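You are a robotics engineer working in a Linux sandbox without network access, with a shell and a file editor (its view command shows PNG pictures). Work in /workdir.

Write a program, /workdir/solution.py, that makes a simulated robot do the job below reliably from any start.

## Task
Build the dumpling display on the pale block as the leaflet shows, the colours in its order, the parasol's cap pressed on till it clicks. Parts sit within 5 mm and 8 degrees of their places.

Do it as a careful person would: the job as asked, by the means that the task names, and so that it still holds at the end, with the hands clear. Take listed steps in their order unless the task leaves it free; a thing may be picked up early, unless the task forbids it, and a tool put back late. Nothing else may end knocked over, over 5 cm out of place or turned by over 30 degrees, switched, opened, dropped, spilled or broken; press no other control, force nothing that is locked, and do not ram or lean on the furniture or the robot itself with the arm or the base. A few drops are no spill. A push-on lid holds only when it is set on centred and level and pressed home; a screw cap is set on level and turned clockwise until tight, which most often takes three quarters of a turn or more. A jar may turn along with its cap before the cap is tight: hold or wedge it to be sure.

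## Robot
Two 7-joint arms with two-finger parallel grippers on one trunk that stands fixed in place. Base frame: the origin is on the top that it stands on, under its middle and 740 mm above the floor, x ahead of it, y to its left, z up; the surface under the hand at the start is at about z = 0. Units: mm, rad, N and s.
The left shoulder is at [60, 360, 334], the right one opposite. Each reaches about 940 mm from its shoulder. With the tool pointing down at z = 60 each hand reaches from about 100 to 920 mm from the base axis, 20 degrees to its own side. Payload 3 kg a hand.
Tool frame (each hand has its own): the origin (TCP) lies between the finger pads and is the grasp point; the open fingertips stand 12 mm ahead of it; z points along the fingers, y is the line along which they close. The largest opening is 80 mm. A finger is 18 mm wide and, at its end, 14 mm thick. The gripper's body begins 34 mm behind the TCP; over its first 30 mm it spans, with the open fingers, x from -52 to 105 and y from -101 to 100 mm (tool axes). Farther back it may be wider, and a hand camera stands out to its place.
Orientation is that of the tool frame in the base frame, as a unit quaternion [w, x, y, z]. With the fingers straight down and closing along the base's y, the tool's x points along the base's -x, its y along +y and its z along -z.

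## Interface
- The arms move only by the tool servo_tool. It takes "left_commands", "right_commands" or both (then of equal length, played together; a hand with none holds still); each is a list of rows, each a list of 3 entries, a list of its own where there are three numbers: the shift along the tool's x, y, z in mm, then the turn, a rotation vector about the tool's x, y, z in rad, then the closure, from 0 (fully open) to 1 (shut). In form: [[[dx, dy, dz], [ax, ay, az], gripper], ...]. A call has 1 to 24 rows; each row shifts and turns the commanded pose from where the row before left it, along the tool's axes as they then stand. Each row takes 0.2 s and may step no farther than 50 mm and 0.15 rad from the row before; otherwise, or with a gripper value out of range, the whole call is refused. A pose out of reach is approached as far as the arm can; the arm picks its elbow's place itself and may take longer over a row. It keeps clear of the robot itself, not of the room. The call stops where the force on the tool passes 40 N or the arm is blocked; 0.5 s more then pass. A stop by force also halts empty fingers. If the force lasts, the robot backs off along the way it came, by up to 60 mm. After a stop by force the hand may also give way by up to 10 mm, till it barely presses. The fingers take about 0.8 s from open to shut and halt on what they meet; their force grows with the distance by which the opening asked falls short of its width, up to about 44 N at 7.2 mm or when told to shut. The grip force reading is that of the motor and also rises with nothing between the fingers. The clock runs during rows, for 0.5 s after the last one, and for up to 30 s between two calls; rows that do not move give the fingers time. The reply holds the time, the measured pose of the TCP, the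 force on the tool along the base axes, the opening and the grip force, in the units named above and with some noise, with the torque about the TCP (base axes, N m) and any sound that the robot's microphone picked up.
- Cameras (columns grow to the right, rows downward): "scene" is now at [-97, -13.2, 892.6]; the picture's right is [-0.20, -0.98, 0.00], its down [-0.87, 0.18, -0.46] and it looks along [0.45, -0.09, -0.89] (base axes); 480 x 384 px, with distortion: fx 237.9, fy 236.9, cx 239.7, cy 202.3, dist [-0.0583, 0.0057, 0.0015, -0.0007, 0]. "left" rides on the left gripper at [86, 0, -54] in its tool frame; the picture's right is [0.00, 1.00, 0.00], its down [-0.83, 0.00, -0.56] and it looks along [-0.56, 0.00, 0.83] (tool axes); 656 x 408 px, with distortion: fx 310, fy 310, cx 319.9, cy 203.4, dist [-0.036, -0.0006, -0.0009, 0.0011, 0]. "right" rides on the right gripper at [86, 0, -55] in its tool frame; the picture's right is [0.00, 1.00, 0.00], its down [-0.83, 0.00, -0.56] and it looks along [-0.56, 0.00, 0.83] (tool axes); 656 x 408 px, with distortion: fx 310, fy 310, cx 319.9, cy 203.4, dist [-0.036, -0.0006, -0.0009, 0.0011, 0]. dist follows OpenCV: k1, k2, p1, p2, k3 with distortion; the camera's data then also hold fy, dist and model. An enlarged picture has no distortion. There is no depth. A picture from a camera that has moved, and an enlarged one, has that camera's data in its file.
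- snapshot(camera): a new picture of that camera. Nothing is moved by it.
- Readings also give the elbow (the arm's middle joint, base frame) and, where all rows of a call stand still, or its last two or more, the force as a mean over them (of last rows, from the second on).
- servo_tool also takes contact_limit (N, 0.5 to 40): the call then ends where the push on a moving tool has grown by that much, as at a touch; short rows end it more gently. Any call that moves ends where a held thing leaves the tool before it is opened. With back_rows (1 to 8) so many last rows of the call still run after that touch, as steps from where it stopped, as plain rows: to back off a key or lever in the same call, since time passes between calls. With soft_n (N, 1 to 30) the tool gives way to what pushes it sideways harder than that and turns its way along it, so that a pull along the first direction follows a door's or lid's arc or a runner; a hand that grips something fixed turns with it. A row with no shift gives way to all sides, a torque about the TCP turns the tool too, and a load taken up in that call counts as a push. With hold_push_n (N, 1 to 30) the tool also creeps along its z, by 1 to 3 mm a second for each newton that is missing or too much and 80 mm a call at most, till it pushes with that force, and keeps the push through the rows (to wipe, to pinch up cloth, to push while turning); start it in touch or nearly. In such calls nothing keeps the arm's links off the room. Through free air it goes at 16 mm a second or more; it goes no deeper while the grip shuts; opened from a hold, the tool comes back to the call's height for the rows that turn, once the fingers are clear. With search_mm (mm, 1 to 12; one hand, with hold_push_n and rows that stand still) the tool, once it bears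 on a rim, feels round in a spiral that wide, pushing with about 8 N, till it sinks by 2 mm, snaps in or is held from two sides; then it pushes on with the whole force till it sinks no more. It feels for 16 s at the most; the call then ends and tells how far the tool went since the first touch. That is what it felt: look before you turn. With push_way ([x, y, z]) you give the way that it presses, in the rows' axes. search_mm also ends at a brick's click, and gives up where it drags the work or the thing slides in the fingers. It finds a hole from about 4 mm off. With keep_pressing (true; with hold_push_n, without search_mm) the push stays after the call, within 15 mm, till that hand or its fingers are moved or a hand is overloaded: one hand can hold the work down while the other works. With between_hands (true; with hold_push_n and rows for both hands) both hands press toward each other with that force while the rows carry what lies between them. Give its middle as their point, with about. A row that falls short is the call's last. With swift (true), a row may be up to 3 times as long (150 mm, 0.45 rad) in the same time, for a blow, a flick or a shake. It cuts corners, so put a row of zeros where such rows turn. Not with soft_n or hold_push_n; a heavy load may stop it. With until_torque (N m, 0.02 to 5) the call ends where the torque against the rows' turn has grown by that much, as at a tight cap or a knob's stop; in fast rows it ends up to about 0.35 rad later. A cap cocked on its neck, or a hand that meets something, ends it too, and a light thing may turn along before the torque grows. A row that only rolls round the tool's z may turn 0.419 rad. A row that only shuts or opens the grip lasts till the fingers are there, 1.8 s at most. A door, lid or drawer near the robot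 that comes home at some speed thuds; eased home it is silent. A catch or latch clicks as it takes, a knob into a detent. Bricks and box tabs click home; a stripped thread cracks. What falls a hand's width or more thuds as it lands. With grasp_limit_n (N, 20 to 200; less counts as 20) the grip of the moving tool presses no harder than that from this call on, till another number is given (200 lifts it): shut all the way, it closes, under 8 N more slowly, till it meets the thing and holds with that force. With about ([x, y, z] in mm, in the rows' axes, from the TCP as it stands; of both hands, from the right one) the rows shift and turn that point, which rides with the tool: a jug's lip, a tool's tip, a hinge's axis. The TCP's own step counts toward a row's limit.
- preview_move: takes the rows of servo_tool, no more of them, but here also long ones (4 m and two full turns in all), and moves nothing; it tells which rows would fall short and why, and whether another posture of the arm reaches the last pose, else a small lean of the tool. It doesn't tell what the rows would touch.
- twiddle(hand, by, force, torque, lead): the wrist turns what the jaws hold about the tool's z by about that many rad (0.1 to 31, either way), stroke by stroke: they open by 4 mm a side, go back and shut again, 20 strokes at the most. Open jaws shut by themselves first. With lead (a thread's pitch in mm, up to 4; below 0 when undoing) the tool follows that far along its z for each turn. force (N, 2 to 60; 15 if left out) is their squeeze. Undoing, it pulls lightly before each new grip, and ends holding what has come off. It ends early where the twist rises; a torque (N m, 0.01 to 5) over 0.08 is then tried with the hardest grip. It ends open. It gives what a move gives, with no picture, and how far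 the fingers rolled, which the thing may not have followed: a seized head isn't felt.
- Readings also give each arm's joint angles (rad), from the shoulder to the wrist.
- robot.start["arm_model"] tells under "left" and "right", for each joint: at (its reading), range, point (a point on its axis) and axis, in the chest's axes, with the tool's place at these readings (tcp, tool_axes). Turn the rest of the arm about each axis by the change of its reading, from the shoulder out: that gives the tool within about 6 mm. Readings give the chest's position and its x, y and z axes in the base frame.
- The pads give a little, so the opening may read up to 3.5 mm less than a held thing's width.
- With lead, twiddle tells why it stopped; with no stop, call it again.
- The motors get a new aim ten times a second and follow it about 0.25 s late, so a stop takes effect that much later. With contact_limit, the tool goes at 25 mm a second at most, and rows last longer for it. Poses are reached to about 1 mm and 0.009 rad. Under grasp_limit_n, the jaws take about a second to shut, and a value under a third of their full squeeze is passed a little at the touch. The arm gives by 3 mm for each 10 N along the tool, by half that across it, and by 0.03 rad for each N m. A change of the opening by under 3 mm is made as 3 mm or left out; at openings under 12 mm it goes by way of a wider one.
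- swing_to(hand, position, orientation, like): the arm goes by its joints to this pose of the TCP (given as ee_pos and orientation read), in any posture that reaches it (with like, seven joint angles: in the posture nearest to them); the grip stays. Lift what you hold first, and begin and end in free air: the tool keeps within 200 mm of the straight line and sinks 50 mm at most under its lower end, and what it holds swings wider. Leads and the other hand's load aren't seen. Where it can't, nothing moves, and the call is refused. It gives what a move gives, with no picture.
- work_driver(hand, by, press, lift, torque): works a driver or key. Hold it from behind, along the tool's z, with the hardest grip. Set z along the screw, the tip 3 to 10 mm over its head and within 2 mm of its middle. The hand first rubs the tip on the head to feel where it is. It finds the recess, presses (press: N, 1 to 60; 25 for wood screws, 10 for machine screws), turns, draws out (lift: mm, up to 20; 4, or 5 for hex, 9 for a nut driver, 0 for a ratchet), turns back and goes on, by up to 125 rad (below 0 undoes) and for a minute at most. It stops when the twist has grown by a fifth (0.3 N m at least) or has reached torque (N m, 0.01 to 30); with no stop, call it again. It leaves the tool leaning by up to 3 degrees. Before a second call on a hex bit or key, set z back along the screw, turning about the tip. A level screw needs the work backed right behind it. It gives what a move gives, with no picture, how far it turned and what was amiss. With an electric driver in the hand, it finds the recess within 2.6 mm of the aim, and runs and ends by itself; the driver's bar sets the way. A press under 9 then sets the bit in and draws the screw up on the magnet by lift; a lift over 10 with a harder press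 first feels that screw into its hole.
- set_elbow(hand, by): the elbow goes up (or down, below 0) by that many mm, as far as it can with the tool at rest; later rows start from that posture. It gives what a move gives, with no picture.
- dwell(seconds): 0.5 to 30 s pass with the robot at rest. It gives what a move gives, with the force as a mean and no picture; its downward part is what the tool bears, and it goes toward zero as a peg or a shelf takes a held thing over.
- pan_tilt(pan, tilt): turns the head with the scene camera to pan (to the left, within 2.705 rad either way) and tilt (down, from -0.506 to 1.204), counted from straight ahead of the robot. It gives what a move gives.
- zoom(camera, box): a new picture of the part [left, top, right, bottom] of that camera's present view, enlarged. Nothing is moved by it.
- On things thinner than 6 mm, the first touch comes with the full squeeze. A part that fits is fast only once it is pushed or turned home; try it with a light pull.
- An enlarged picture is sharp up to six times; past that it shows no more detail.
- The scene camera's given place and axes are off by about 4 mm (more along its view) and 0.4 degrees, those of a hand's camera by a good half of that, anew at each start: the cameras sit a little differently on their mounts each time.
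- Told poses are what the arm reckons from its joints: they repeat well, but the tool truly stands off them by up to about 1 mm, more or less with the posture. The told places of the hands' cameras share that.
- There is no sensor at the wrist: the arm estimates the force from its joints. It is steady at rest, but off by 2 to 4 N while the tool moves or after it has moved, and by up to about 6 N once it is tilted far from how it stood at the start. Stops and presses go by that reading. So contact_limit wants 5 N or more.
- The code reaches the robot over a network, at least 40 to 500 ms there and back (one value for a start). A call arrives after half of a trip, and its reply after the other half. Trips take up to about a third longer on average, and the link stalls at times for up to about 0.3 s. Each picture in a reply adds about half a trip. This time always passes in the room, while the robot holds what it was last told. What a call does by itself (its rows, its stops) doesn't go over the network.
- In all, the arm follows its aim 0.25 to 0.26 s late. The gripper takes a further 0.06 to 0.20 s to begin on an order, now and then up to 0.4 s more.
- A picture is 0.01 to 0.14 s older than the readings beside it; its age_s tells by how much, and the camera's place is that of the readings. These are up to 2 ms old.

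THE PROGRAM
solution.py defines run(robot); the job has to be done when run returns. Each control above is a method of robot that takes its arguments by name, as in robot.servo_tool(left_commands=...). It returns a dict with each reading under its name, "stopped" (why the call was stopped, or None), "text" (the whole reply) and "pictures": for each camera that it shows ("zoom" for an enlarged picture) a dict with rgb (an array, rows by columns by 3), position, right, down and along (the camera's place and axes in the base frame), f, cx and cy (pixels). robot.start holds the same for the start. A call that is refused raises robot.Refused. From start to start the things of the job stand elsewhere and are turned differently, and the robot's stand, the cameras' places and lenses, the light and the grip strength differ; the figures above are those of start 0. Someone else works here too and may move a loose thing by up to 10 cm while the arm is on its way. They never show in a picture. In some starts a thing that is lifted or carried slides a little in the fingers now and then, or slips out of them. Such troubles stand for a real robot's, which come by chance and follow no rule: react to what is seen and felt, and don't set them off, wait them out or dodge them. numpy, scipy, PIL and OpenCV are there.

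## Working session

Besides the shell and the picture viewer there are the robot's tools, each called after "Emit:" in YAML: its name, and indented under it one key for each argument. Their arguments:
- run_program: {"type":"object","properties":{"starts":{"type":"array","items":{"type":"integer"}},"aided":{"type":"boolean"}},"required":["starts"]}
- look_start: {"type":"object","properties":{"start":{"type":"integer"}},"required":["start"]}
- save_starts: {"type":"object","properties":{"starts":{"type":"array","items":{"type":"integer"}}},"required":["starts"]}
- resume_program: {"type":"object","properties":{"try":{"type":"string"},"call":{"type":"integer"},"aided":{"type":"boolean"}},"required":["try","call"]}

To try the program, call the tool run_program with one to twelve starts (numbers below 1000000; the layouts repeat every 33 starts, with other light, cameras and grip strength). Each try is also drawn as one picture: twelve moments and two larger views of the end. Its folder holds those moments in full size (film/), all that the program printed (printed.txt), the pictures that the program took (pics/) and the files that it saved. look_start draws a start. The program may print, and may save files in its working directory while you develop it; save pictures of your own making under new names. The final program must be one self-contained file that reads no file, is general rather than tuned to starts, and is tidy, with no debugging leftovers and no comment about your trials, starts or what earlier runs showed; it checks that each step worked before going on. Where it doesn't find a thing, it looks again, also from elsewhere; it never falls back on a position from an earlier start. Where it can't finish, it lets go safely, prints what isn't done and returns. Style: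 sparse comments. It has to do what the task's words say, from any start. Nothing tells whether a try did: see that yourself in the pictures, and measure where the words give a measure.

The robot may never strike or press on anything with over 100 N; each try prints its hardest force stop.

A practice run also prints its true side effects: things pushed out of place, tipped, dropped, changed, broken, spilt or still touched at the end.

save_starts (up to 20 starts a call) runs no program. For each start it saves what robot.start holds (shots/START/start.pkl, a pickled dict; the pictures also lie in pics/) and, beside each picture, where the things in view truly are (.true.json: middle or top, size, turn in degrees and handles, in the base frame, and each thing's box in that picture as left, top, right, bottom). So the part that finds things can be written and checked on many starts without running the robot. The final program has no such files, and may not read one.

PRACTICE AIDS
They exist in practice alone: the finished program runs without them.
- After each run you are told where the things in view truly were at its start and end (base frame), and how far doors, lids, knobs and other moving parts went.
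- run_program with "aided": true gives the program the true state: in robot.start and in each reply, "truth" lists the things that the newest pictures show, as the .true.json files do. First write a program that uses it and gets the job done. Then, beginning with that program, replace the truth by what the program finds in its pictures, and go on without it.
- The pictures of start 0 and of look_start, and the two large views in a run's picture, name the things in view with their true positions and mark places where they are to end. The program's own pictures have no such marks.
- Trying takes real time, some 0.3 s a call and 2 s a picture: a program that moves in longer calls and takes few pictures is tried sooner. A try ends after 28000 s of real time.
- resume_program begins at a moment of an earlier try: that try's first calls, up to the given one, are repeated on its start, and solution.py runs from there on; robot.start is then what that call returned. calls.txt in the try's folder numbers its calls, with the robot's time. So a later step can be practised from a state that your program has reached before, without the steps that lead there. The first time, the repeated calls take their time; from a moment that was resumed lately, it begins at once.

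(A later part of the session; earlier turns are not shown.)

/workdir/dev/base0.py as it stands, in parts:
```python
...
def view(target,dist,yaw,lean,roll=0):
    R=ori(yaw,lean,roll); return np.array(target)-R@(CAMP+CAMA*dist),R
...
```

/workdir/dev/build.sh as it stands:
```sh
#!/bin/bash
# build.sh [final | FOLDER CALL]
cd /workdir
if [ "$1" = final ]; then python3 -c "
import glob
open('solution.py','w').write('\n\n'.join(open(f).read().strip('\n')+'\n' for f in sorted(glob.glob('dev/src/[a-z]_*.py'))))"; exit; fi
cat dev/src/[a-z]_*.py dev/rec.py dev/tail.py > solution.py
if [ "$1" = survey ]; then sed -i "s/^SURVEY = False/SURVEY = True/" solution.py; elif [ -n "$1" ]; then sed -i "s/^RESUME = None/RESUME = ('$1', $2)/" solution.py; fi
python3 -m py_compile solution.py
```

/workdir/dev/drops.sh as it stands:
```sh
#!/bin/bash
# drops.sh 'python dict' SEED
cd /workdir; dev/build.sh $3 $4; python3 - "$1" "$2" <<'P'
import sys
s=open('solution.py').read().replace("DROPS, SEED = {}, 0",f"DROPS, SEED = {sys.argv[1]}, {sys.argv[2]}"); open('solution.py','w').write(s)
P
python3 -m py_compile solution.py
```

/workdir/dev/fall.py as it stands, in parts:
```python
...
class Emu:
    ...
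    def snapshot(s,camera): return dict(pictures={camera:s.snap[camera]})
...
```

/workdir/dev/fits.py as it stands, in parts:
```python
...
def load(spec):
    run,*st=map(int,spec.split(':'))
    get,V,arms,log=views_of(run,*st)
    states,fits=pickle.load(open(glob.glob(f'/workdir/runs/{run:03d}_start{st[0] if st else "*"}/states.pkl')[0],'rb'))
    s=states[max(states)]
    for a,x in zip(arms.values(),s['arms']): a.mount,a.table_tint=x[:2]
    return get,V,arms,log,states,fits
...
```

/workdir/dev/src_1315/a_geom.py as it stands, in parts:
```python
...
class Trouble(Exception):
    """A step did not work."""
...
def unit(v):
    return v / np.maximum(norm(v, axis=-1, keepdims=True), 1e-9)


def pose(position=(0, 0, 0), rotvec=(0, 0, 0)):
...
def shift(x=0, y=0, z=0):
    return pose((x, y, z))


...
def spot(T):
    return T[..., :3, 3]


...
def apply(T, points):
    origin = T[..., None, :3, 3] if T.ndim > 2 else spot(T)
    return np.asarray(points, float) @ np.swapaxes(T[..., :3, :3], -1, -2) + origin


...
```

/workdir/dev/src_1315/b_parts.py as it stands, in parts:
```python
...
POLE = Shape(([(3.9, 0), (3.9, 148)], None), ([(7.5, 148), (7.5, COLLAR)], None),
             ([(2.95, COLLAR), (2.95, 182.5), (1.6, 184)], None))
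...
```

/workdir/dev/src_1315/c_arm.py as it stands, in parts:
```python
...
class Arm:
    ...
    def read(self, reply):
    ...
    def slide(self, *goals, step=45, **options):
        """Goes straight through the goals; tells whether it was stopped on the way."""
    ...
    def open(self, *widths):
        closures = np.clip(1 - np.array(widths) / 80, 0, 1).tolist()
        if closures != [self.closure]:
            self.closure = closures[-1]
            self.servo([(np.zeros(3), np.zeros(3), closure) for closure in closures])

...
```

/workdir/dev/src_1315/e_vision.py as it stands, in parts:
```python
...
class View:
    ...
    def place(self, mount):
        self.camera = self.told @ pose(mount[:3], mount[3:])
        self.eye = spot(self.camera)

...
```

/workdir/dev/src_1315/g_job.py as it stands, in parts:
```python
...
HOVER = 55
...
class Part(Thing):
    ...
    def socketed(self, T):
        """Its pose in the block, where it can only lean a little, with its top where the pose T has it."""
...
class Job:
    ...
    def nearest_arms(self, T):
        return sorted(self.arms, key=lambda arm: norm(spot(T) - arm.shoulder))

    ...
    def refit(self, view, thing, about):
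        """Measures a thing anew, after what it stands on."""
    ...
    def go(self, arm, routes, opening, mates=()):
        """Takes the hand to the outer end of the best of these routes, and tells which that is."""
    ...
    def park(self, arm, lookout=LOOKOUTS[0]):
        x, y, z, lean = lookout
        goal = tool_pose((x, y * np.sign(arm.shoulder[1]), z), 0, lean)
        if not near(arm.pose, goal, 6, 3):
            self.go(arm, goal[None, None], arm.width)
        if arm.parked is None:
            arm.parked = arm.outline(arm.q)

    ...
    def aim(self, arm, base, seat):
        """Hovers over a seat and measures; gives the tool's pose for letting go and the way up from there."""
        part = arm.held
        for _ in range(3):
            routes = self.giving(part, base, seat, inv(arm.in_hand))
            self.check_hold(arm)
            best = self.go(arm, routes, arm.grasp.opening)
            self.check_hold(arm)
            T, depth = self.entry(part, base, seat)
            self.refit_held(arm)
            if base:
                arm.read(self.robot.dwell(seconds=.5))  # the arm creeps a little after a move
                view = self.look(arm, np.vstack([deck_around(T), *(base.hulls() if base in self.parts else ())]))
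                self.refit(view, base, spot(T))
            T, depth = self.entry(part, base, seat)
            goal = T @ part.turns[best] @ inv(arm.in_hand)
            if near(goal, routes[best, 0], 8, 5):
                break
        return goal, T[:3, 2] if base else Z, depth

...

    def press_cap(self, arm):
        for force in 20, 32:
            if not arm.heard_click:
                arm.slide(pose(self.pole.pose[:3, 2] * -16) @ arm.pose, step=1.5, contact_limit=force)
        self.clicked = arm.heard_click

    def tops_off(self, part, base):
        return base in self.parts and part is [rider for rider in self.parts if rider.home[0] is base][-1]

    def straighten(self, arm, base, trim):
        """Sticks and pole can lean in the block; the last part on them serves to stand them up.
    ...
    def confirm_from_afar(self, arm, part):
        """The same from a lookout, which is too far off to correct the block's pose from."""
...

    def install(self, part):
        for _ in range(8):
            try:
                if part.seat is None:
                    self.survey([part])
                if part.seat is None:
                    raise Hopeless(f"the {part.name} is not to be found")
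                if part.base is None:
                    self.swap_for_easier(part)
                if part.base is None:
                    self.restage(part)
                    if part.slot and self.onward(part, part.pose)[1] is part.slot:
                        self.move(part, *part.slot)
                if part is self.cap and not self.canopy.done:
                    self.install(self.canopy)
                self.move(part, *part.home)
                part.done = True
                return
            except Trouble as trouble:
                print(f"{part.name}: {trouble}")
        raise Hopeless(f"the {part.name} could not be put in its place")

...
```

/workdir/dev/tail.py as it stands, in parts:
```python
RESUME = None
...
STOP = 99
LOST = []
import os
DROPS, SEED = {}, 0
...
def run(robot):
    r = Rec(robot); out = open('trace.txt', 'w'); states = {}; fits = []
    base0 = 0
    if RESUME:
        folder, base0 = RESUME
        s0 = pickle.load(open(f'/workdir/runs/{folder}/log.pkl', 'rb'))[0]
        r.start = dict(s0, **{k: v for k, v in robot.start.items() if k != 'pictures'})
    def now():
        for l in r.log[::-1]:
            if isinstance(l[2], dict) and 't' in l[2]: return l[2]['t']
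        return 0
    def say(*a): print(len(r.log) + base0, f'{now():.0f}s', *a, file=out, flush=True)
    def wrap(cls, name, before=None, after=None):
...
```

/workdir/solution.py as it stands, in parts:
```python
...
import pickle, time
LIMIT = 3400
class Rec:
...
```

```bash
cd /workdir; for r in 046_start61 057_start226 057_start227 045_start34; do echo == $r; grep -A16 "give cap pole" runs/$r/trace.txt | cut -c1-150; done; sed -n 60,191p dev/src/b_parts.py | grep -n -i -B1 -A6 "CANOPY = \|CAPS = \|CANOPIES = "; grep -n "def locate" -A62 dev/src/e_vision.py
```

```text
== 046_start61
447 818s  give cap pole
450 825s    held d [ 0.7  0.4 -0.8] [ 0.   0.3 -0.1]
452 827s    fit block 0.42 d [0. 0. 0.] [ 0.  0. -0.]
452 827s    fit pole 0.59 d [-0.2 -1.4  0.2] [-0.2  0.6  0.1]
455 832s    settled [-0.2  0.   0. ]
456 834s    slide 8  off [ 0.5 -0.6  2.5] F [1.0, -0.9, 8.0] w 14.9 
457 837s    slide 20  off [ 1.4 -1.   5.7] F [2.7, -1.3, 19.0] w 15.1 snap
458 838s    slide 8  off [ 0.1 -0.1 -0.9] F [1.6, -1.7, 18.5] w 14.9 
462 846s    fit block 0.94 d [ 0.2 -1.5  0. ] [ 0.   0.  -0.2]
462 846s    fit pole 0.64 d [-0.9 -0.4  0.1] [0.2 0.1 0.6]
462 846s    fit cap 0.88 d [ 0.1 -0.   0.2] [-0.  -0.2 -0. ]
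462 846s    beside 1.2 base [ 0.3 -0.2]
== 057_start226
433 685s  give cap pole
436 691s    held d [-1.7 -0.1  1.3] [ 0.2  0.8 -0.2]
438 693s    fit block 0.42 d [0. 0. 0.] [0. 0. 0.]
438 693s    fit pole 0.58 d [ 1.1 -0.8 -0. ] [-0.4 -0.6 -0.5]
440 695s    settled [-0.2 -0.2  0.1]
441 697s    slide 8  off [ 1.3 -0.5  4.1] F [3.1, 2.6, 4.8] w 14.9 
442 700s    slide 20 STOP off [0.2 0.5 9.5] F [1.0, 1.6, 0.2] w 15.1 snap
443 701s    slide 8  off [ 0.  -0.  -0.1] F [2.0, 2.0, 1.0] w 15.1 
447 708s    fit block 0.95 d [ 1.4 -1.2  0. ] [ 0.  0. -0.]
447 708s    fit pole 0.67 d [0.4 0.  0.1] [ 0.4 -0.4 -0.2]
447 708s    fit cap 0.92 d [-0.   0.   0.2] [ 0.1 -0.1 -0. ]
447 708s    beside 1.6 [-0.9 -1.2  0. ] base [ 0.4 -0.3]
448 708s    fit block 0.95 d [1.1 1.4 0. ] [0.  0.  0.1]
448 708s    fit stick 0.72 d [-2.1  0.9 -0. ] [0.2 0.7 0. ]
448 708s    fit pink dumpling 0.91 d [-0.2  0.  -0.3] [ 0.1 -0.3 -0. ]
448 708s    beside 0.5 [ 0.3 -0.5 -0. ] base [0.2 0.3]
449 708s    fit block 0.96 d [ 1.3 -1.8  0.1] [0. 0. 0.]
== 057_start227
418 772s  give cap pole
421 780s    held d [ 0.4  0.1 -0.9] [0.  0.6 0. ]
423 782s    fit block 0.42 d [0. 0. 0.] [ 0.  0. -0.]
423 782s    fit pole 0.66 d [ 0.7  0.4 -0.2] [0.6 0.3 0.1]
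426 786s    settled [ 0.1 -0.2  0.8]
427 788s    slide 8 STOP off [ 0.2  0.4 10.8] F [0.4, 0.4, -0.4] w 15.1 
430 791s    held d [-0.  0.  0.] [-0.   0.   0.1]
432 793s    fit block 0.42 d [0. 0. 0.] [ 0.  0. -0.]
432 793s    fit pole 0.67 d [0.  0.6 0. ] [ 0.3  0.1 -0.2]
436 798s    settled [-0.3 -0.2  0.2]
437 801s    slide 8 STOP off [0.9 0.8 2.8] F [0.2, 1.6, -2.0] w 15.1 snap
438 802s    slide 8  off [-0.1 -0.6  0.2] F [1.0, 1.3, -2.1] w 15.1 
442 810s    fit block 0.97 d [0.5 0.3 0. ] [ 0.   0.  -0.1]
442 810s    fit pole 0.70 d [ 0.9 -0.3  0.1] [ 0.1 -0.3  0.2]
442 810s    fit cap 0.97 d [-0.   0.   0.1] [-0.  0.  0.]
442 810s    beside 0.7 [-0.1 -0.7  0. ] base [ 0.2 -0. ]
443 810s    fit block 0.95 d [-0.2  2.3  0.1] [ 0.   0.  -0.1]
== 045_start34
430 717s  give cap pole
433 723s    held d [-0.1 -0.2  0.1] [-0.   0.5  0. ]
435 725s    fit block 0.42 d [0. 0. 0.] [ 0.  0. -0.]
435 725s    fit pole 0.52 d [ 1.6 -0.4  0.6] [-0.1 -0.6  0. ]
436 727s    settled [-0.2 -0.2 -0.5]
437 729s    slide 8  off [0.9 0.2 3.2] F [1.0, 0.6, 9.4] w 15.0 
438 732s    slide 20 STOP off [ 1.8 -0.1 11.7] F [1.5, 0.0, 4.5] w 15.1 snap
439 733s    slide 8  off [0.3 0.  0.8] F [1.4, -0.4, 4.8] w 15.1 
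443 740s    fit block 0.89 d [0.6 0.9 0. ] [ 0.   0.  -0.2]
443 740s    fit pole 0.64 d [0.1 2.1 0.1] [0.8 0.1 0.1]
443 740s    fit cap 0.85 d [ 0.1 -0.   0.2] [ 0.1 -0.5 -0. ]
443 740s    beside 0.8 base [0.8 0.1]
17-             ([(2.95, COLLAR), (2.95, 182.5), (1.6, 184)], None))
18:CANOPY = Shape(([(52, 0), (52.8, 1), (8, 20)], None), ([(8.3, 19), (8.3, 37), (7.3, 38)], None),
19-               marks=[(ring(3.5, 38), Z)])
20-CAP = Shape(([(8, 0), (8, 15), (4, 20)], None), marks=[(ring(4, 20), Z), (ring(4.4, 0), -Z)])
21-BLOCK = Shape(([(180, 0), (180, DECK)], 96), silhouette=False, marks=[(mark, Z) for mark in [
22-    rectangle(360, 96, DECK), rectangle(40.6, 6.6, DECK - 1.6, SIGN_SLOT[0, 3]),
23-    ring(4.3, DECK - 11.6) + spot(POLE_HOLE),
24-    *[rectangle(11.6, 4.6, DECK - 1.6, slot[0, 3]) for slot in STICK_SLOTS]]])
--
116-    for along in (130, 95, 55, 15) for yaw, lean in PINCHES], 15, FALLEN_POLE)
117:CANOPIES = Kind("canopy", CANOPY, (.95, .16, -.8), [
118-    Grasp(tool_pose((0, 0, 21.5 + reach(lean)), 0, lean), 16.6, abs(lean) / 12) for lean in LEANS[:7]], 15, [HERE])
119:CAPS = Kind("cap", CAP, (.13, -.65, -.45), [
120-    Grasp(tool_pose((0, 0, 2 + reach(lean)), 0, lean), 16, abs(lean) / 90) for lean in LEANS[:7]] + [
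121-    Grasp(tool_pose((np.sign(lean) * (6 - reach(90 - abs(lean))), 0, 14), 0, lean), 16, abs(lean) / 90)
122-    for lean in LEANS[5:]] + [
123-    Pinch(FALLEN_CAP[0], 10, yaw, lean, 16, slack=(0, 2, 5, 6, 6, 6, 4)[abs(yaw % 180 - 90) // 15])
124-    for yaw in range(0, 360, 15) for lean in (22, 0, -15, -30, -40, -50, -54)], 15, FALLEN_CAP, [HERE])
125-DUMPLINGS = {colour: Kind(colour + " dumpling", DUMPLING, tint, [
152:def locate(sights, figure, guess, spread, frame=None, floor=-np.inf):
153-    """Fits a figure to the edges in views; gives its pose and the share of its outline that was found.
154-
155-    sights: for each view, the hulls that stand in its way.
156-    spread: how far the guess may be off (shift, then turn in rad) along the axes of frame.
157-    """
158-    frame = guess if frame is None else frame
159-    spread, local = np.array(spread, float), inv(frame) @ guess
160-    free = {view: view.open_parts(behind) for view, behind in sights.items()}
161-
162-    def moved(x):
163-        return frame @ pose(x[..., :3] * spread[:3], x[..., 3:6] * spread[3:]) @ local
164-
165-    def outlines(T):
166-        lines = [Outline(view, figure, T, free[view], floor) for view in sights]
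167-        return [line for line in lines if len(line.points) >= 8]
168-
169-    def refine(x):
170-        x = np.r_[x, 0]
171-        for reach in (3, 2, 1.5):
172-            lines = outlines(moved(x))
173-            if not lines:
174-                return guess, 0., -1
175-            offsets, trust = np.hstack([line.view.edges(line.pixels, line.normals, reach) for line in lines])
176-            nudged = moved(x + .01 * np.eye(7)[:6])
177-            slopes = np.vstack([np.c_[line.slide(nudged).T * 100, line.outer * .5] for line in lines])
178-            offsets = offsets - slopes[:, 6] * x[6]
179-            step = robust_step(slopes, offsets, trust, x, reach)
180-            x = x + step
181-        found = trust * np.exp(-.5 * ((offsets - slopes @ step) / .7) ** 2)
182-        support = np.average(found, weights=np.hstack([line.weights for line in lines]))
183-        return moved(x), support, support - .004 * x @ x
184-
185-    lines = [line.thinned(110) for line in outlines(guess)]
186-    if not lines:
187-        return guess, 0.
188-    swing = np.max([norm(line.seen_at(moved(np.eye(6))) - line.pixels, axis=2).mean(1) for line in lines], 0) + 1e-6
189-    rng = np.random.default_rng(0)
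190-    tries = rng.normal(size=(2500, 6)) * 1.3 * (spread > 0)
191-    for blur in (8, 4, 2, 1, 0):
192-        if blur > max(2, swing.max() / 4):
193-            continue
194-        pixels = [line.seen_at(moved(tries)) for line in lines]
195-        edged = np.hstack([line.view.edginess(uv, line.normals, blur) for line, uv in zip(lines, pixels)])
196-        merit = np.average(edged, 1, np.hstack([line.weights for line in lines]))
197-        order = np.argsort(.004 * (tries ** 2).sum(1) - merit)[:200]
198-        apart = cdist(*[np.hstack(pixels)[order].reshape(len(order), -1)] * 2) > (1.5 + blur) * np.sqrt(edged.shape[1])
199-        best = [0]
200-        for i in range(len(order)):
201-            if len(best) < min(3 + 4 * blur, 11) and apart[i, best].all():
202-                best.append(i)
203-        tries = tries[order[best]]
204-        if blur:
205-            scatter = np.minimum(.4, .7 * blur / swing) * (spread > 0)
206-            tries = np.vstack([tries, (tries + rng.normal(size=(90, 1, 6)) * scatter).reshape(-1, 6)])
207-    return max((refine(x) for x in tries), key=lambda fit: fit[2])[:2]
208-
209-
210-def calibrate(views, block):
211-    """Finds how the hand cameras sit on their mounts, and the block, from several views of it."""
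212-    arms = list(dict.fromkeys(view.arm for view in views))
213-    spread = np.r_[10, 10, .5, .05, np.tile([3, 3, 3, .005, .005, .005], len(arms))]
214-
```

```bash
cd /workdir; python3 - <<'P'
import glob,re,pickle,numpy as np
np.set_printoptions(precision=1,suppress=True)
first=True
for d in sorted(glob.glob('runs/0[345]*_start*')):
    try: L=open(d+'/trace.txt').read().split('\n'); st,fits=pickle.load(open(d+'/states.pkl','rb'))
    except Exception: continue
    idx=[i for i,l in enumerate(L) if 'give cap pole' in l]
    if not idx: continue
    s0,log=pickle.load(open(d+'/log.pkl','rb'))[:2]
    if 'truth' not in s0: continue
    i=idx[0]; k0=int(L[i].split()[0])
    pf=[f for f in fits if f[0]>k0 and f[1]=='pole']
    if not pf or pf[0][0]>len(log): continue
    f=pf[0]; tr=log[f[0]-1][2].get('truth')
    if first: print([t for t in tr if 'pole' in str(t) or 'canopy' in str(t)]); first=False
    print(d)
P
```

```text
[]
runs/046_start56
runs/046_start57
runs/046_start60
runs/046_start61
runs/046_start62
runs/046_start63
runs/046_start64
runs/051_start132
runs/051_start135
runs/051_start137
runs/051_start143
runs/051_start149
runs/051_start152
runs/051_start162
runs/051_start164
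runs/052_start167
runs/052_start174
runs/052_start178
runs/052_start184
runs/056_start247
runs/056_start280
runs/056_start313
runs/056_start346
```

```bash
cd /workdir; python3 - <<'P'
import glob,re,pickle,numpy as np
np.set_printoptions(precision=1,suppress=True)
d='runs/051_start143'
L=open(d+'/trace.txt').read().split('\n'); st,fits=pickle.load(open(d+'/states.pkl','rb'))
s0,log=pickle.load(open(d+'/log.pkl','rb'))[:2]
k0=int([l for l in L if 'give cap pole' in l][0].split()[0])
for k in range(k0-12,k0+16):
    l=log[k]; tr=l[2].get('truth') if isinstance(l[2],dict) else None
    print(k+1,l[0],None if tr is None else [t.get('name') for t in tr][-8:])
print([t for t in s0['truth'] if 'paras' in str(t) or 'pole' in str(t) or 'cap' in str(t)])
P
```

```text
458 servo_tool ['yellow dumpling', 'green dumpling', 'green dumpling', 'white dumpling', 'pink dumpling', 'brown dumpling', 'yellow dumpling', 'green dumpling']
459 servo_tool ['yellow dumpling', 'green dumpling', 'green dumpling', 'white dumpling', 'pink dumpling', 'brown dumpling', 'yellow dumpling', 'green dumpling']
460 servo_tool ['yellow dumpling', 'green dumpling', 'green dumpling', 'white dumpling', 'pink dumpling', 'brown dumpling', 'yellow dumpling', 'green dumpling']
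461 servo_tool ['yellow dumpling', 'green dumpling', 'green dumpling', 'white dumpling', 'pink dumpling', 'brown dumpling', 'yellow dumpling', 'green dumpling']
462 servo_tool ['yellow dumpling', 'green dumpling', 'green dumpling', 'white dumpling', 'pink dumpling', 'brown dumpling', 'yellow dumpling', 'green dumpling']
463 zoom ['yellow dumpling', 'green dumpling', 'green dumpling', 'white dumpling', 'pink dumpling', 'brown dumpling', 'yellow dumpling', 'green dumpling']
464 servo_tool ['yellow dumpling', 'green dumpling', 'green dumpling', 'white dumpling', 'pink dumpling', 'brown dumpling', 'yellow dumpling', 'green dumpling']
465 swing_to ['yellow dumpling', 'green dumpling', 'green dumpling', 'white dumpling', 'pink dumpling', 'brown dumpling', 'yellow dumpling', 'green dumpling']
466 zoom ['yellow dumpling', 'green dumpling', 'green dumpling', 'white dumpling', 'pink dumpling', 'brown dumpling', 'yellow dumpling', 'green dumpling']
467 servo_tool ['yellow dumpling', 'green dumpling', 'green dumpling', 'white dumpling', 'pink dumpling', 'brown dumpling', 'yellow dumpling', 'green dumpling']
468 servo_tool ['yellow dumpling', 'green dumpling', 'green dumpling', 'white dumpling', 'pink dumpling', 'brown dumpling', 'yellow dumpling', 'green dumpling']
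469 servo_tool ['yellow dumpling', 'green dumpling', 'green dumpling', 'white dumpling', 'pink dumpling', 'brown dumpling', 'yellow dumpling', 'green dumpling']
470 swing_to ['yellow dumpling', 'green dumpling', 'green dumpling', 'white dumpling', 'pink dumpling', 'brown dumpling', 'yellow dumpling', 'green dumpling']
471 swing_to ['yellow dumpling', 'green dumpling', 'green dumpling', 'white dumpling', 'pink dumpling', 'brown dumpling', 'yellow dumpling', 'green dumpling']
472 zoom ['yellow dumpling', 'green dumpling', 'green dumpling', 'white dumpling', 'pink dumpling', 'brown dumpling', 'yellow dumpling', 'green dumpling']
473 dwell ['yellow dumpling', 'green dumpling', 'green dumpling', 'white dumpling', 'pink dumpling', 'brown dumpling', 'yellow dumpling', 'green dumpling']
474 zoom ['yellow dumpling', 'green dumpling', 'green dumpling', 'white dumpling', 'pink dumpling', 'brown dumpling', 'yellow dumpling', 'green dumpling']
475 servo_tool ['yellow dumpling', 'green dumpling', 'green dumpling', 'white dumpling', 'pink dumpling', 'brown dumpling', 'yellow dumpling', 'green dumpling']
476 servo_tool ['yellow dumpling', 'green dumpling', 'green dumpling', 'white dumpling', 'pink dumpling', 'brown dumpling', 'yellow dumpling', 'green dumpling']
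477 servo_tool ['yellow dumpling', 'green dumpling', 'green dumpling', 'white dumpling', 'pink dumpling', 'brown dumpling', 'yellow dumpling', 'green dumpling']
478 servo_tool ['yellow dumpling', 'green dumpling', 'green dumpling', 'white dumpling', 'pink dumpling', 'brown dumpling', 'yellow dumpling', 'green dumpling']
479 servo_tool ['yellow dumpling', 'green dumpling', 'green dumpling', 'white dumpling', 'pink dumpling', 'brown dumpling', 'yellow dumpling', 'green dumpling']
480 servo_tool ['yellow dumpling', 'green dumpling', 'green dumpling', 'white dumpling', 'pink dumpling', 'brown dumpling', 'yellow dumpling', 'green dumpling']
481 swing_to ['yellow dumpling', 'green dumpling', 'green dumpling', 'white dumpling', 'pink dumpling', 'brown dumpling', 'yellow dumpling', 'green dumpling']
482 swing_to ['yellow dumpling', 'green dumpling', 'green dumpling', 'white dumpling', 'pink dumpling', 'brown dumpling', 'yellow dumpling', 'green dumpling']
483 zoom ['yellow dumpling', 'green dumpling', 'green dumpling', 'white dumpling', 'pink dumpling', 'brown dumpling', 'yellow dumpling', 'green dumpling']
484 swing_to ['yellow dumpling', 'green dumpling', 'green dumpling', 'white dumpling', 'pink dumpling', 'brown dumpling', 'yellow dumpling', 'green dumpling']
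485 swing_to ['yellow dumpling', 'green dumpling', 'green dumpling', 'white dumpling', 'pink dumpling', 'brown dumpling', 'yellow dumpling', 'green dumpling']
[]
```

```bash
cd /workdir; python3 - <<'P'
from dev.ed import *
rep(G,'''    def press_cap(self, arm):
        for force in 20, 32:
            if not arm.heard_click:
                arm.slide(pose(self.pole.pose[:3, 2] * -16) @ arm.pose, step=1.5, contact_limit=force)
        self.clicked = arm.heard_click
''','''    def press_cap(self, arm):
        """Presses till the click. A cap that sinks past its seat without one is not let go."""
        for force in 20, 32:
            if not arm.heard_click:
                arm.slide(pose(self.pole.pose[:3, 2] * -12) @ arm.pose, step=1.5, contact_limit=force)
            if not arm.heard_click and (arm.pose @ arm.in_hand)[2, 3] < self.cap.place[2, 3] - 5:
                arm.slide(shift(z=HOVER) @ arm.pose)
                raise Trouble("the cap missed the pole")
        self.clicked = arm.heard_click
''')
rep(G,'''                self.refit(view, base, spot(T))
            T, depth''','''                self.refit(view, base, spot(T))
                if part is self.cap:  # one view hardly tells how far off the pole's tip is
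                    ray = unit(spot(T) - view.eye)
                    base.pose = base.socketed(pose(.7 * ray * (ray @ spot(T - base.pose @ seat))) @ base.pose)
            T, depth''')
rep(G,'''                if part is self.cap and not self.canopy.done:
                    self.install(self.canopy)
''','''                if part is self.cap:
                    self.ready_parasol()
''')
rep(G,'''    def install(self, part):''','''    def ready_parasol(self):
        """Sees to it that the canopy is on, and measures from above how the pole leans."""
        if not self.canopy.done:
            self.install(self.canopy)
        with contextlib.suppress(Trouble):
            for arm in self.arms:
                self.park(arm)
            self.confirm_from_afar(self.nearest_arms(self.canopy.pose)[0], self.canopy)

    def install(self, part):''')
P
cp dev/tail.py dev/tail_1400.py
python3 - <<'P'
s=open('/workdir/dev/tail.py').read()
s=s.replace("    if RESUME:\n        _install","""    def tell(j, what):
        tr = r.snapshot(camera='scene').get('truth') or []
        say('   POLE', what, apply(j.pole.pose, Z * 155), apply(j.pole.pose, Z * 184), [(t['name'], t.get('middle'), t.get('top')) for t in tr if any(w in t['name'] for w in ('pole', 'canopy', 'parasol'))])
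    if 'truth' in r.start:
        wrap(Job, 'ready_parasol', lambda j: tell(j, 'close'), lambda c, v, j: tell(j, 'far'))
        wrap(Job, 'aim', None, lambda c, v, j, a, b, s: a.held is j.cap and b and tell(j, 'aim'))
    if MISS:
        _aim = Job.aim; missed = []
        def aim(j, a, b, s):
            g, up, depth = _aim(j, a, b, s)
            st = int(os.getcwd().split('start')[-1].split('_')[0])
            if a.held is j.cap and b and not missed and st in MISS:
                missed.append(1); g = pose(unit(g[:3, 2] * [1, 1, 0]) * MISS[st]) @ g; say('  !! MISS', MISS[st])
            return g, up, depth
        Job.aim = aim
    if RESUME:
        _install""",1).replace("LOST = []","LOST = []\nMISS = {}")
open('/workdir/dev/tail.py','w').write(s)
import json,glob
print([ (t['name'],list(t)) for t in json.load(open('/workdir/start0/pics/000_scene.true.json'))][:30] if glob.glob('/workdir/start0/pics/*.true.json') else None)
import pickle
s0=pickle.load(open('/workdir/runs/051_start143/log.pkl','rb'))[0]
print(set(t['name'] for t in s0['truth'])); print(s0['truth'][0])
P
```

```text
None
{'bamboo stick', 'yellow dumpling', 'brown dumpling', 'green dumpling', 'white dumpling', 'pink dumpling'}
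{'name': 'bamboo stick', 'centre': [221.0, -278.0, 85.0], 'size': [11.0, 4.0, 150.0], 'yaw': -84.0, 'tilt': 2, 'foot_top_z': [10.0, 160.0]}
```

```bash
cd /workdir; python3 - <<'P'
s=open('/workdir/dev/tail.py').read()
s=s.replace("""        tr = r.snapshot(camera='scene').get('truth') or []
        say('   POLE', what, apply(j.pole.pose, Z * 155), apply(j.pole.pose, Z * 184), [(t['name'], t.get('middle'), t.get('top')) for t in tr if any(w in t['name'] for w in ('pole', 'canopy', 'parasol'))])
    if 'truth' in r.start:""","""        say('   POLE', what, apply(j.pole.pose, Z * 184))
    if True:""")
open('/workdir/dev/tail.py','w').write(s)
P
dev/drops.sh "$(python3 -c "print({s:([],list(range(17))) for s in (1015,1048,1019,1001,1007,1005,1017,1020)})")" 0
sed -i 's/^LIMIT = 3400/LIMIT = 1000/; s/^MISS = {}/MISS = {1048: -7, 1001: 7, 1017: -9, 1020: -5}/' solution.py; grep -n "^MISS\|^LIMIT\|^DROPS" solution.py | cut -c1-100; python3 -m py_compile solution.py
```

```text
1876:LIMIT = 1000
1901:MISS = {1048: -7, 1001: 7, 1017: -9, 1020: -5}
1903:DROPS, SEED = {1015: ([], [0, 1, 2, 3, 4, 5, 6, 7, 8, 9, 10, 11, 12, 13, 14, 15, 16]), 1048: ([
```

Emit:
run_program:
  starts: [1015,1048,1019,1001,1007,1005,1017,1020]
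  aided: true

```text
start 1015: the program ran to its end; ended at 395 s after 183 calls; force stops 0; side effects: none; picture: runs/058_start1015/film.png
truly, at the start (base frame, mm): bamboo stick middle [337.0, -391.0, 85.0], turned -73.0 degrees; bamboo stick middle [350.0, -434.0, 85.0], turned -73.0 degrees; bamboo stick middle [364.0, -477.0, 85.0], turned -73.0 degrees; bamboo stick middle [377.0, -520.0, 85.0], turned -73.0 degrees; green dumpling middle [258.0, 203.0, 18.0], turned -111.0 degrees; white dumpling middle [396.0, 218.0, 18.0], turned -111.0 degrees; pink dumpling middle [244.0, 341.0, 18.0], turned -111.0 degrees; brown dumpling middle [316.0, 182.0, 18.0], turned -111.0 degrees; yellow dumpling middle [302.0, 320.0, 18.0], turned -111.0 degrees; green dumpling middle [360.0, 298.0, 18.0], turned -111.0 degrees; green dumpling middle [222.0, 283.0, 18.0], turned -111.0 degrees; white dumpling middle [338.0, 240.0, 18.0], turned -111.0 degrees; pink dumpling middle [374.0, 160.0, 18.0], turned -111.0 degrees; brown dumpling middle [200.0, 225.0, 18.0], turned -111.0 degrees; yellow dumpling middle [418.0, 276.0, 18.0], turned -111.0 degrees; green dumpling middle [280.0, 262.0, 18.0], turned -111.0 degrees
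truly, at the end (base frame, mm): bamboo stick middle [337.0, -391.0, 85.0], turned -73.0 degrees; bamboo stick middle [350.0, -434.0, 85.0], turned -73.0 degrees; bamboo stick middle [364.0, -477.0, 85.0], turned -73.0 degrees; bamboo stick middle [377.0, -520.0, 85.0], turned -73.0 degrees; green dumpling middle [258.0, 203.0, 18.0], turned -111.0 degrees; white dumpling middle [396.0, 218.0, 18.0], turned -111.0 degrees; pink dumpling middle [244.0, 341.0, 18.0], turned -111.0 degrees; brown dumpling middle [316.0, 182.0, 18.0], turned -111.0 degrees; yellow dumpling middle [302.0, 320.0, 18.0], turned -111.0 degrees; green dumpling middle [360.0, 298.0, 18.0], turned -111.0 degrees; green dumpling middle [222.0, 283.0, 18.0], turned -111.0 degrees; white dumpling middle [338.0, 240.0, 18.0], turned -111.0 degrees; pink dumpling middle [374.0, 160.0, 18.0], turned -111.0 degrees; brown dumpling middle [200.0, 225.0, 18.0], turned -111.0 degrees; yellow dumpling middle [418.0, 276.0, 18.0], turned -111.0 degrees; green dumpling middle [280.0, 262.0, 18.0], turned -111.0 degrees
cap: the canopy had to be moved aside
cap: there is no way to bring the cap to its place
cap: the canopy had to be moved aside
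cap: there is no way to bring the cap to its place
Stopped: dev time limit. Not done: cap
calls 183 real 1023 in calls 677
robot time 395

start 1048: the program ran to its end; ended at 424 s after 184 calls; force stops 0; side effects: none; picture: runs/058_start1048/film.png
truly, at the start (base frame, mm): bamboo stick middle [337.0, -391.0, 85.0], turned -73.0 degrees; bamboo stick middle [350.0, -434.0, 85.0], turned -73.0 degrees; bamboo stick middle [364.0, -477.0, 85.0], turned -73.0 degrees; bamboo stick middle [377.0, -520.0, 85.0], turned -73.0 degrees; green dumpling middle [258.0, 203.0, 18.0], turned -111.0 degrees; white dumpling middle [396.0, 218.0, 18.0], turned -111.0 degrees; pink dumpling middle [244.0, 341.0, 18.0], turned -111.0 degrees; brown dumpling middle [316.0, 182.0, 18.0], turned -111.0 degrees; yellow dumpling middle [302.0, 320.0, 18.0], turned -111.0 degrees; green dumpling middle [360.0, 298.0, 18.0], turned -111.0 degrees; green dumpling middle [222.0, 283.0, 18.0], turned -111.0 degrees; white dumpling middle [338.0, 240.0, 18.0], turned -111.0 degrees; pink dumpling middle [374.0, 160.0, 18.0], turned -111.0 degrees; brown dumpling middle [200.0, 225.0, 18.0], turned -111.0 degrees; yellow dumpling middle [418.0, 276.0, 18.0], turned -111.0 degrees; green dumpling middle [280.0, 262.0, 18.0], turned -111.0 degrees
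truly, at the end (base frame, mm): bamboo stick middle [337.0, -391.0, 85.0], turned -73.0 degrees; bamboo stick middle [350.0, -434.0, 85.0], turned -73.0 degrees; bamboo stick middle [364.0, -477.0, 85.0], turned -73.0 degrees; bamboo stick middle [377.0, -520.0, 85.0], turned -73.0 degrees; green dumpling middle [258.0, 203.0, 18.0], turned -111.0 degrees; white dumpling middle [396.0, 218.0, 18.0], turned -111.0 degrees; pink dumpling middle [244.0, 341.0, 18.0], turned -111.0 degrees; brown dumpling middle [316.0, 182.0, 18.0], turned -111.0 degrees; yellow dumpling middle [302.0, 320.0, 18.0], turned -111.0 degrees; green dumpling middle [360.0, 298.0, 18.0], turned -111.0 degrees; green dumpling middle [222.0, 283.0, 18.0], turned -111.0 degrees; white dumpling middle [338.0, 240.0, 18.0], turned -111.0 degrees; pink dumpling middle [374.0, 160.0, 18.0], turned -111.0 degrees; brown dumpling middle [200.0, 225.0, 18.0], turned -111.0 degrees; yellow dumpling middle [418.0, 276.0, 18.0], turned -111.0 degrees; green dumpling middle [280.0, 262.0, 18.0], turned -111.0 degrees
cap: the canopy had to be moved aside
cap: there is no way to bring the cap to its place
cap: the canopy had to be moved aside
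cap: there is no way to bring the cap to its place
Stopped: dev time limit. Not done: cap
calls 184 real 1030 in calls 692
robot time 424

start 1019: the program ran to its end; ended at 204 s after 108 calls; force stops 0; side effects: none; picture: runs/058_start1019/film.png
truly, at the start (base frame, mm): bamboo stick middle [339.0, -256.0, 85.0], turned -105.0 degrees; bamboo stick middle [327.0, -299.0, 85.0], turned -105.0 degrees; bamboo stick middle [315.0, -343.0, 85.0], turned -105.0 degrees; bamboo stick middle [303.0, -386.0, 85.0], turned -105.0 degrees; green dumpling middle [262.0, 293.0, 18.0], turned -103.0 degrees; white dumpling middle [397.0, 327.0, 18.0], turned -103.0 degrees; brown dumpling middle [322.0, 280.0, 18.0], turned -103.0 degrees; yellow dumpling middle [289.0, 414.0, 18.0], turned -103.0 degrees; green dumpling middle [350.0, 401.0, 18.0], turned -103.0 degrees; green dumpling middle [215.0, 367.0, 18.0], turned -103.0 degrees; white dumpling middle [336.0, 340.0, 18.0], turned -103.0 degrees; pink dumpling middle [383.0, 266.0, 18.0], turned -103.0 degrees; brown dumpling middle [201.0, 307.0, 18.0], turned -103.0 degrees; yellow dumpling middle [410.0, 387.0, 18.0], turned -103.0 degrees; green dumpling middle [276.0, 354.0, 18.0], turned -103.0 degrees; blue sign middle [396.0, -292.0, 63.0], turned -105.0 degrees
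truly, at the end (base frame, mm): bamboo stick middle [339.0, -256.0, 85.0], turned -105.0 degrees; bamboo stick middle [327.0, -299.0, 85.0], turned -105.0 degrees; bamboo stick middle [315.0, -343.0, 85.0], turned -105.0 degrees; bamboo stick middle [303.0, -386.0, 85.0], turned -105.0 degrees; green dumpling middle [262.0, 293.0, 18.0], turned -103.0 degrees; white dumpling middle [397.0, 327.0, 18.0], turned -103.0 degrees; pink dumpling middle [229.0, 428.0, 18.0], turned -103.0 degrees; brown dumpling middle [322.0, 280.0, 18.0], turned -103.0 degrees; yellow dumpling middle [289.0, 414.0, 18.0], turned -103.0 degrees; green dumpling middle [350.0, 401.0, 18.0], turned -103.0 degrees; green dumpling middle [215.0, 367.0, 18.0], turned -103.0 degrees; white dumpling middle [336.0, 340.0, 18.0], turned -103.0 degrees; pink dumpling middle [383.0, 266.0, 18.0], turned -103.0 degrees; brown dumpling middle [201.0, 307.0, 18.0], turned -103.0 degrees; yellow dumpling middle [410.0, 387.0, 18.0], turned -103.0 degrees; green dumpling middle [276.0, 354.0, 18.0], turned -103.0 degrees
heard 101 snap
calls 108 real 485 in calls 300
robot time 202

start 1001: the program ran to its end; ended at 270 s after 141 calls; force stops 0; side effects: none; picture: runs/058_start1001/film.png
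truly, at the start (base frame, mm): green dumpling middle [251.0, 248.0, 18.0], turned -94.0 degrees; white dumpling middle [379.0, 301.0, 18.0], turned -94.0 degrees; pink dumpling middle [199.0, 377.0, 18.0], turned -94.0 degrees; brown dumpling middle [312.0, 244.0, 18.0], turned -94.0 degrees; yellow dumpling middle [260.0, 372.0, 18.0], turned -94.0 degrees; green dumpling middle [322.0, 367.0, 18.0], turned -94.0 degrees; green dumpling middle [194.0, 315.0, 18.0], turned -94.0 degrees; white dumpling middle [317.0, 305.0, 18.0], turned -94.0 degrees; pink dumpling middle [374.0, 239.0, 18.0], turned -94.0 degrees; brown dumpling middle [189.0, 253.0, 18.0], turned -94.0 degrees; yellow dumpling middle [384.0, 362.0, 18.0], turned -94.0 degrees; green dumpling middle [256.0, 310.0, 18.0], turned -94.0 degrees; blue sign middle [288.0, -290.0, 63.0], turned -84.0 degrees; parasol pole middle [299.0, -381.0, 102.0], turned -84.0 degrees; parasol canopy middle [334.0, -544.0, 19.0], turned -87.0 degrees; display leaflet middle [469.0, -45.0, 133.0], turned -90.0 degrees
truly, at the end (base frame, mm): bamboo stick middle [221.0, -278.0, 85.0], turned -84.0 degrees; bamboo stick middle [226.0, -322.0, 85.0], turned -84.0 degrees; bamboo stick middle [231.0, -367.0, 85.0], turned -84.0 degrees; bamboo stick middle [236.0, -412.0, 85.0], turned -84.0 degrees; green dumpling middle [251.0, 248.0, 18.0], turned -94.0 degrees; white dumpling middle [379.0, 301.0, 18.0], turned -94.0 degrees; pink dumpling middle [199.0, 377.0, 18.0], turned -94.0 degrees; brown dumpling middle [312.0, 244.0, 18.0], turned -94.0 degrees; yellow dumpling middle [260.0, 372.0, 18.0], turned -94.0 degrees; green dumpling middle [322.0, 367.0, 18.0], turned -94.0 degrees; green dumpling middle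 [194.0, 315.0, 18.0], turned -94.0 degrees; white dumpling middle [317.0, 305.0, 18.0], turned -94.0 degrees; pink dumpling middle [374.0, 239.0, 18.0], turned -94.0 degrees; brown dumpling middle [189.0, 253.0, 18.0], turned -94.0 degrees; yellow dumpling middle [384.0, 362.0, 18.0], turned -94.0 degrees; green dumpling middle [256.0, 310.0, 18.0], turned -94.0 degrees
heard 133 snap
calls 141 real 700 in calls 458
robot time 269

start 1007: the program ran to its end; ended at 405 s after 175 calls; force stops 0; side effects: none; picture: runs/058_start1007/film.png
truly, at the start (base frame, mm): bamboo stick middle [255.0, -203.0, 85.0], turned -88.0 degrees; bamboo stick middle [257.0, -248.0, 85.0], turned -88.0 degrees; bamboo stick middle [259.0, -293.0, 85.0], turned -88.0 degrees; bamboo stick middle [261.0, -338.0, 85.0], turned -88.0 degrees; green dumpling middle [306.0, 330.0, 18.0], turned -88.0 degrees; white dumpling middle [428.0, 397.0, 18.0], turned -88.0 degrees; brown dumpling middle [368.0, 333.0, 18.0], turned -88.0 degrees; yellow dumpling middle [301.0, 454.0, 18.0], turned -88.0 degrees; green dumpling middle [363.0, 456.0, 18.0], turned -88.0 degrees; white dumpling middle [366.0, 395.0, 18.0], turned -88.0 degrees; pink dumpling middle [430.0, 335.0, 18.0], turned -88.0 degrees; brown dumpling middle [244.0, 327.0, 18.0], turned -88.0 degrees; yellow dumpling middle [425.0, 459.0, 18.0], turned -88.0 degrees; green dumpling middle [304.0, 392.0, 18.0], turned -88.0 degrees; blue sign middle [321.0, -220.0, 63.0], turned -88.0 degrees; parasol pole middle [325.0, -312.0, 102.0], turned -88.0 degrees
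truly, at the end (base frame, mm): bamboo stick middle [255.0, -203.0, 85.0], turned -88.0 degrees; bamboo stick middle [257.0, -248.0, 85.0], turned -88.0 degrees; bamboo stick middle [259.0, -293.0, 85.0], turned -88.0 degrees; bamboo stick middle [261.0, -338.0, 85.0], turned -88.0 degrees; green dumpling middle [306.0, 330.0, 18.0], turned -88.0 degrees; white dumpling middle [428.0, 397.0, 18.0], turned -88.0 degrees; pink dumpling middle [239.0, 451.0, 18.0], turned -88.0 degrees; brown dumpling middle [368.0, 333.0, 18.0], turned -88.0 degrees; yellow dumpling middle [301.0, 454.0, 18.0], turned -88.0 degrees; green dumpling middle [363.0, 456.0, 18.0], turned -88.0 degrees; green dumpling middle [242.0, 389.0, 18.0], turned -88.0 degrees; white dumpling middle [366.0, 395.0, 18.0], turned -88.0 degrees; pink dumpling middle [430.0, 335.0, 18.0], turned -88.0 degrees; brown dumpling middle [244.0, 327.0, 18.0], turned -88.0 degrees; yellow dumpling middle [425.0, 459.0, 18.0], turned -88.0 degrees; green dumpling middle [304.0, 392.0, 18.0], turned -88.0 degrees
Stopped: dev time limit. Not done: 
heard 152 snap
calls 175 real 1001 in calls 700
robot time 404

start 1005: the program ran to its end; ended at 237 s after 127 calls; force stops 0; side effects: none; picture: runs/058_start1005/film.png
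truly, at the start (base frame, mm): bamboo stick middle [346.0, -336.0, 85.0], turned -81.0 degrees; bamboo stick middle [354.0, -380.0, 85.0], turned -81.0 degrees; bamboo stick middle [361.0, -425.0, 85.0], turned -81.0 degrees; bamboo stick middle [368.0, -469.0, 85.0], turned -81.0 degrees; green dumpling middle [313.0, 185.0, 18.0], turned -95.0 degrees; white dumpling middle [442.0, 235.0, 18.0], turned -95.0 degrees; pink dumpling middle [262.0, 314.0, 18.0], turned -95.0 degrees; brown dumpling middle [374.0, 179.0, 18.0], turned -95.0 degrees; yellow dumpling middle [324.0, 308.0, 18.0], turned -95.0 degrees; green dumpling middle [385.0, 303.0, 18.0], turned -95.0 degrees; green dumpling middle [256.0, 252.0, 18.0], turned -95.0 degrees; white dumpling middle [380.0, 241.0, 18.0], turned -95.0 degrees; pink dumpling middle [436.0, 174.0, 18.0], turned -95.0 degrees; brown dumpling middle [251.0, 190.0, 18.0], turned -95.0 degrees; yellow dumpling middle [447.0, 297.0, 18.0], turned -95.0 degrees; green dumpling middle [318.0, 246.0, 18.0], turned -95.0 degrees
truly, at the end (base frame, mm): bamboo stick middle [346.0, -336.0, 85.0], turned -81.0 degrees; bamboo stick middle [354.0, -380.0, 85.0], turned -81.0 degrees; bamboo stick middle [361.0, -425.0, 85.0], turned -81.0 degrees; bamboo stick middle [368.0, -469.0, 85.0], turned -81.0 degrees; green dumpling middle [313.0, 185.0, 18.0], turned -95.0 degrees; white dumpling middle [442.0, 235.0, 18.0], turned -95.0 degrees; pink dumpling middle [262.0, 314.0, 18.0], turned -95.0 degrees; brown dumpling middle [374.0, 179.0, 18.0], turned -95.0 degrees; yellow dumpling middle [324.0, 308.0, 18.0], turned -95.0 degrees; green dumpling middle [385.0, 303.0, 18.0], turned -95.0 degrees; green dumpling middle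 [256.0, 252.0, 18.0], turned -95.0 degrees; white dumpling middle [380.0, 241.0, 18.0], turned -95.0 degrees; pink dumpling middle [436.0, 174.0, 18.0], turned -95.0 degrees; brown dumpling middle [251.0, 190.0, 18.0], turned -95.0 degrees; yellow dumpling middle [447.0, 297.0, 18.0], turned -95.0 degrees; green dumpling middle [318.0, 246.0, 18.0], turned -95.0 degrees
heard 120 snap
calls 127 real 603 in calls 379
robot time 235

start 1017: the program ran to its end; ended at 239 s after 120 calls; force stops 0; side effects: none; picture: runs/058_start1017/film.png
truly, at the start (base frame, mm): bamboo stick middle [343.0, -195.0, 85.0], turned -79.0 degrees; bamboo stick middle [352.0, -239.0, 85.0], turned -79.0 degrees; bamboo stick middle [360.0, -283.0, 85.0], turned -79.0 degrees; bamboo stick middle [369.0, -327.0, 85.0], turned -79.0 degrees; green dumpling middle [334.0, 362.0, 18.0], turned -106.0 degrees; white dumpling middle [470.0, 387.0, 18.0], turned -106.0 degrees; pink dumpling middle [309.0, 498.0, 18.0], turned -106.0 degrees; brown dumpling middle [394.0, 345.0, 18.0], turned -106.0 degrees; yellow dumpling middle [368.0, 481.0, 18.0], turned -106.0 degrees; green dumpling middle [428.0, 464.0, 18.0], turned -106.0 degrees; green dumpling middle [291.0, 438.0, 18.0], turned -106.0 degrees; white dumpling middle [411.0, 404.0, 18.0], turned -106.0 degrees; pink dumpling middle [453.0, 327.0, 18.0], turned -106.0 degrees; brown dumpling middle [274.0, 379.0, 18.0], turned -106.0 degrees; yellow dumpling middle [487.0, 447.0, 18.0], turned -106.0 degrees; green dumpling middle [351.0, 421.0, 18.0], turned -106.0 degrees
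truly, at the end (base frame, mm): bamboo stick middle [343.0, -195.0, 85.0], turned -79.0 degrees; bamboo stick middle [352.0, -239.0, 85.0], turned -79.0 degrees; bamboo stick middle [360.0, -283.0, 85.0], turned -79.0 degrees; bamboo stick middle [369.0, -327.0, 85.0], turned -79.0 degrees; green dumpling middle [334.0, 362.0, 18.0], turned -106.0 degrees; white dumpling middle [470.0, 387.0, 18.0], turned -106.0 degrees; pink dumpling middle [309.0, 498.0, 18.0], turned -106.0 degrees; brown dumpling middle [394.0, 345.0, 18.0], turned -106.0 degrees; yellow dumpling middle [368.0, 481.0, 18.0], turned -106.0 degrees; green dumpling middle [428.0, 464.0, 18.0], turned -106.0 degrees; green dumpling middle [291.0, 438.0, 18.0], turned -106.0 degrees; white dumpling middle [411.0, 404.0, 18.0], turned -106.0 degrees; pink dumpling middle [453.0, 327.0, 18.0], turned -106.0 degrees; brown dumpling middle [274.0, 379.0, 18.0], turned -106.0 degrees; yellow dumpling middle [487.0, 447.0, 18.0], turned -106.0 degrees; green dumpling middle [351.0, 421.0, 18.0], turned -106.0 degrees
heard 113 snap
calls 120 real 569 in calls 388
robot time 237

start 1020: the program ran to its end; ended at 299 s after 139 calls; force stops 0; side effects: none; picture: runs/058_start1020/film.png
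truly, at the start (base frame, mm): bamboo stick middle [388.0, -193.0, 85.0], turned -110.0 degrees; bamboo stick middle [373.0, -235.0, 85.0], turned -110.0 degrees; bamboo stick middle [358.0, -277.0, 85.0], turned -110.0 degrees; bamboo stick middle [342.0, -320.0, 85.0], turned -110.0 degrees; green dumpling middle [396.0, 335.0, 18.0], turned -85.0 degrees; white dumpling middle [514.0, 407.0, 18.0], turned -85.0 degrees; pink dumpling middle [324.0, 454.0, 18.0], turned -85.0 degrees; brown dumpling middle [457.0, 340.0, 18.0], turned -85.0 degrees; yellow dumpling middle [385.0, 459.0, 18.0], turned -85.0 degrees; green dumpling middle [447.0, 464.0, 18.0], turned -85.0 degrees; green dumpling middle [329.0, 392.0, 18.0], turned -85.0 degrees; white dumpling middle [452.0, 402.0, 18.0], turned -85.0 degrees; pink dumpling middle [519.0, 345.0, 18.0], turned -85.0 degrees; brown dumpling middle [334.0, 330.0, 18.0], turned -85.0 degrees; yellow dumpling middle [509.0, 469.0, 18.0], turned -85.0 degrees; green dumpling middle [391.0, 397.0, 18.0], turned -85.0 degrees
truly, at the end (base frame, mm): bamboo stick middle [388.0, -193.0, 85.0], turned -110.0 degrees; bamboo stick middle [373.0, -235.0, 85.0], turned -110.0 degrees; bamboo stick middle [357.0, -277.0, 85.0], turned -110.0 degrees; bamboo stick middle [342.0, -320.0, 85.0], turned -110.0 degrees; green dumpling middle [396.0, 335.0, 18.0], turned -85.0 degrees; white dumpling middle [514.0, 407.0, 18.0], turned -85.0 degrees; pink dumpling middle [324.0, 454.0, 18.0], turned -85.0 degrees; brown dumpling middle [457.0, 340.0, 18.0], turned -85.0 degrees; yellow dumpling middle [385.0, 459.0, 18.0], turned -85.0 degrees; green dumpling middle [447.0, 464.0, 18.0], turned -85.0 degrees; green dumpling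 middle [329.0, 392.0, 18.0], turned -85.0 degrees; white dumpling middle [452.0, 402.0, 18.0], turned -85.0 degrees; pink dumpling middle [519.0, 345.0, 18.0], turned -85.0 degrees; brown dumpling middle [334.0, 330.0, 18.0], turned -85.0 degrees; yellow dumpling middle [509.0, 469.0, 18.0], turned -85.0 degrees; green dumpling middle [391.0, 397.0, 18.0], turned -85.0 degrees
heard 132 snap
calls 139 real 681 in calls 446
robot time 296
```

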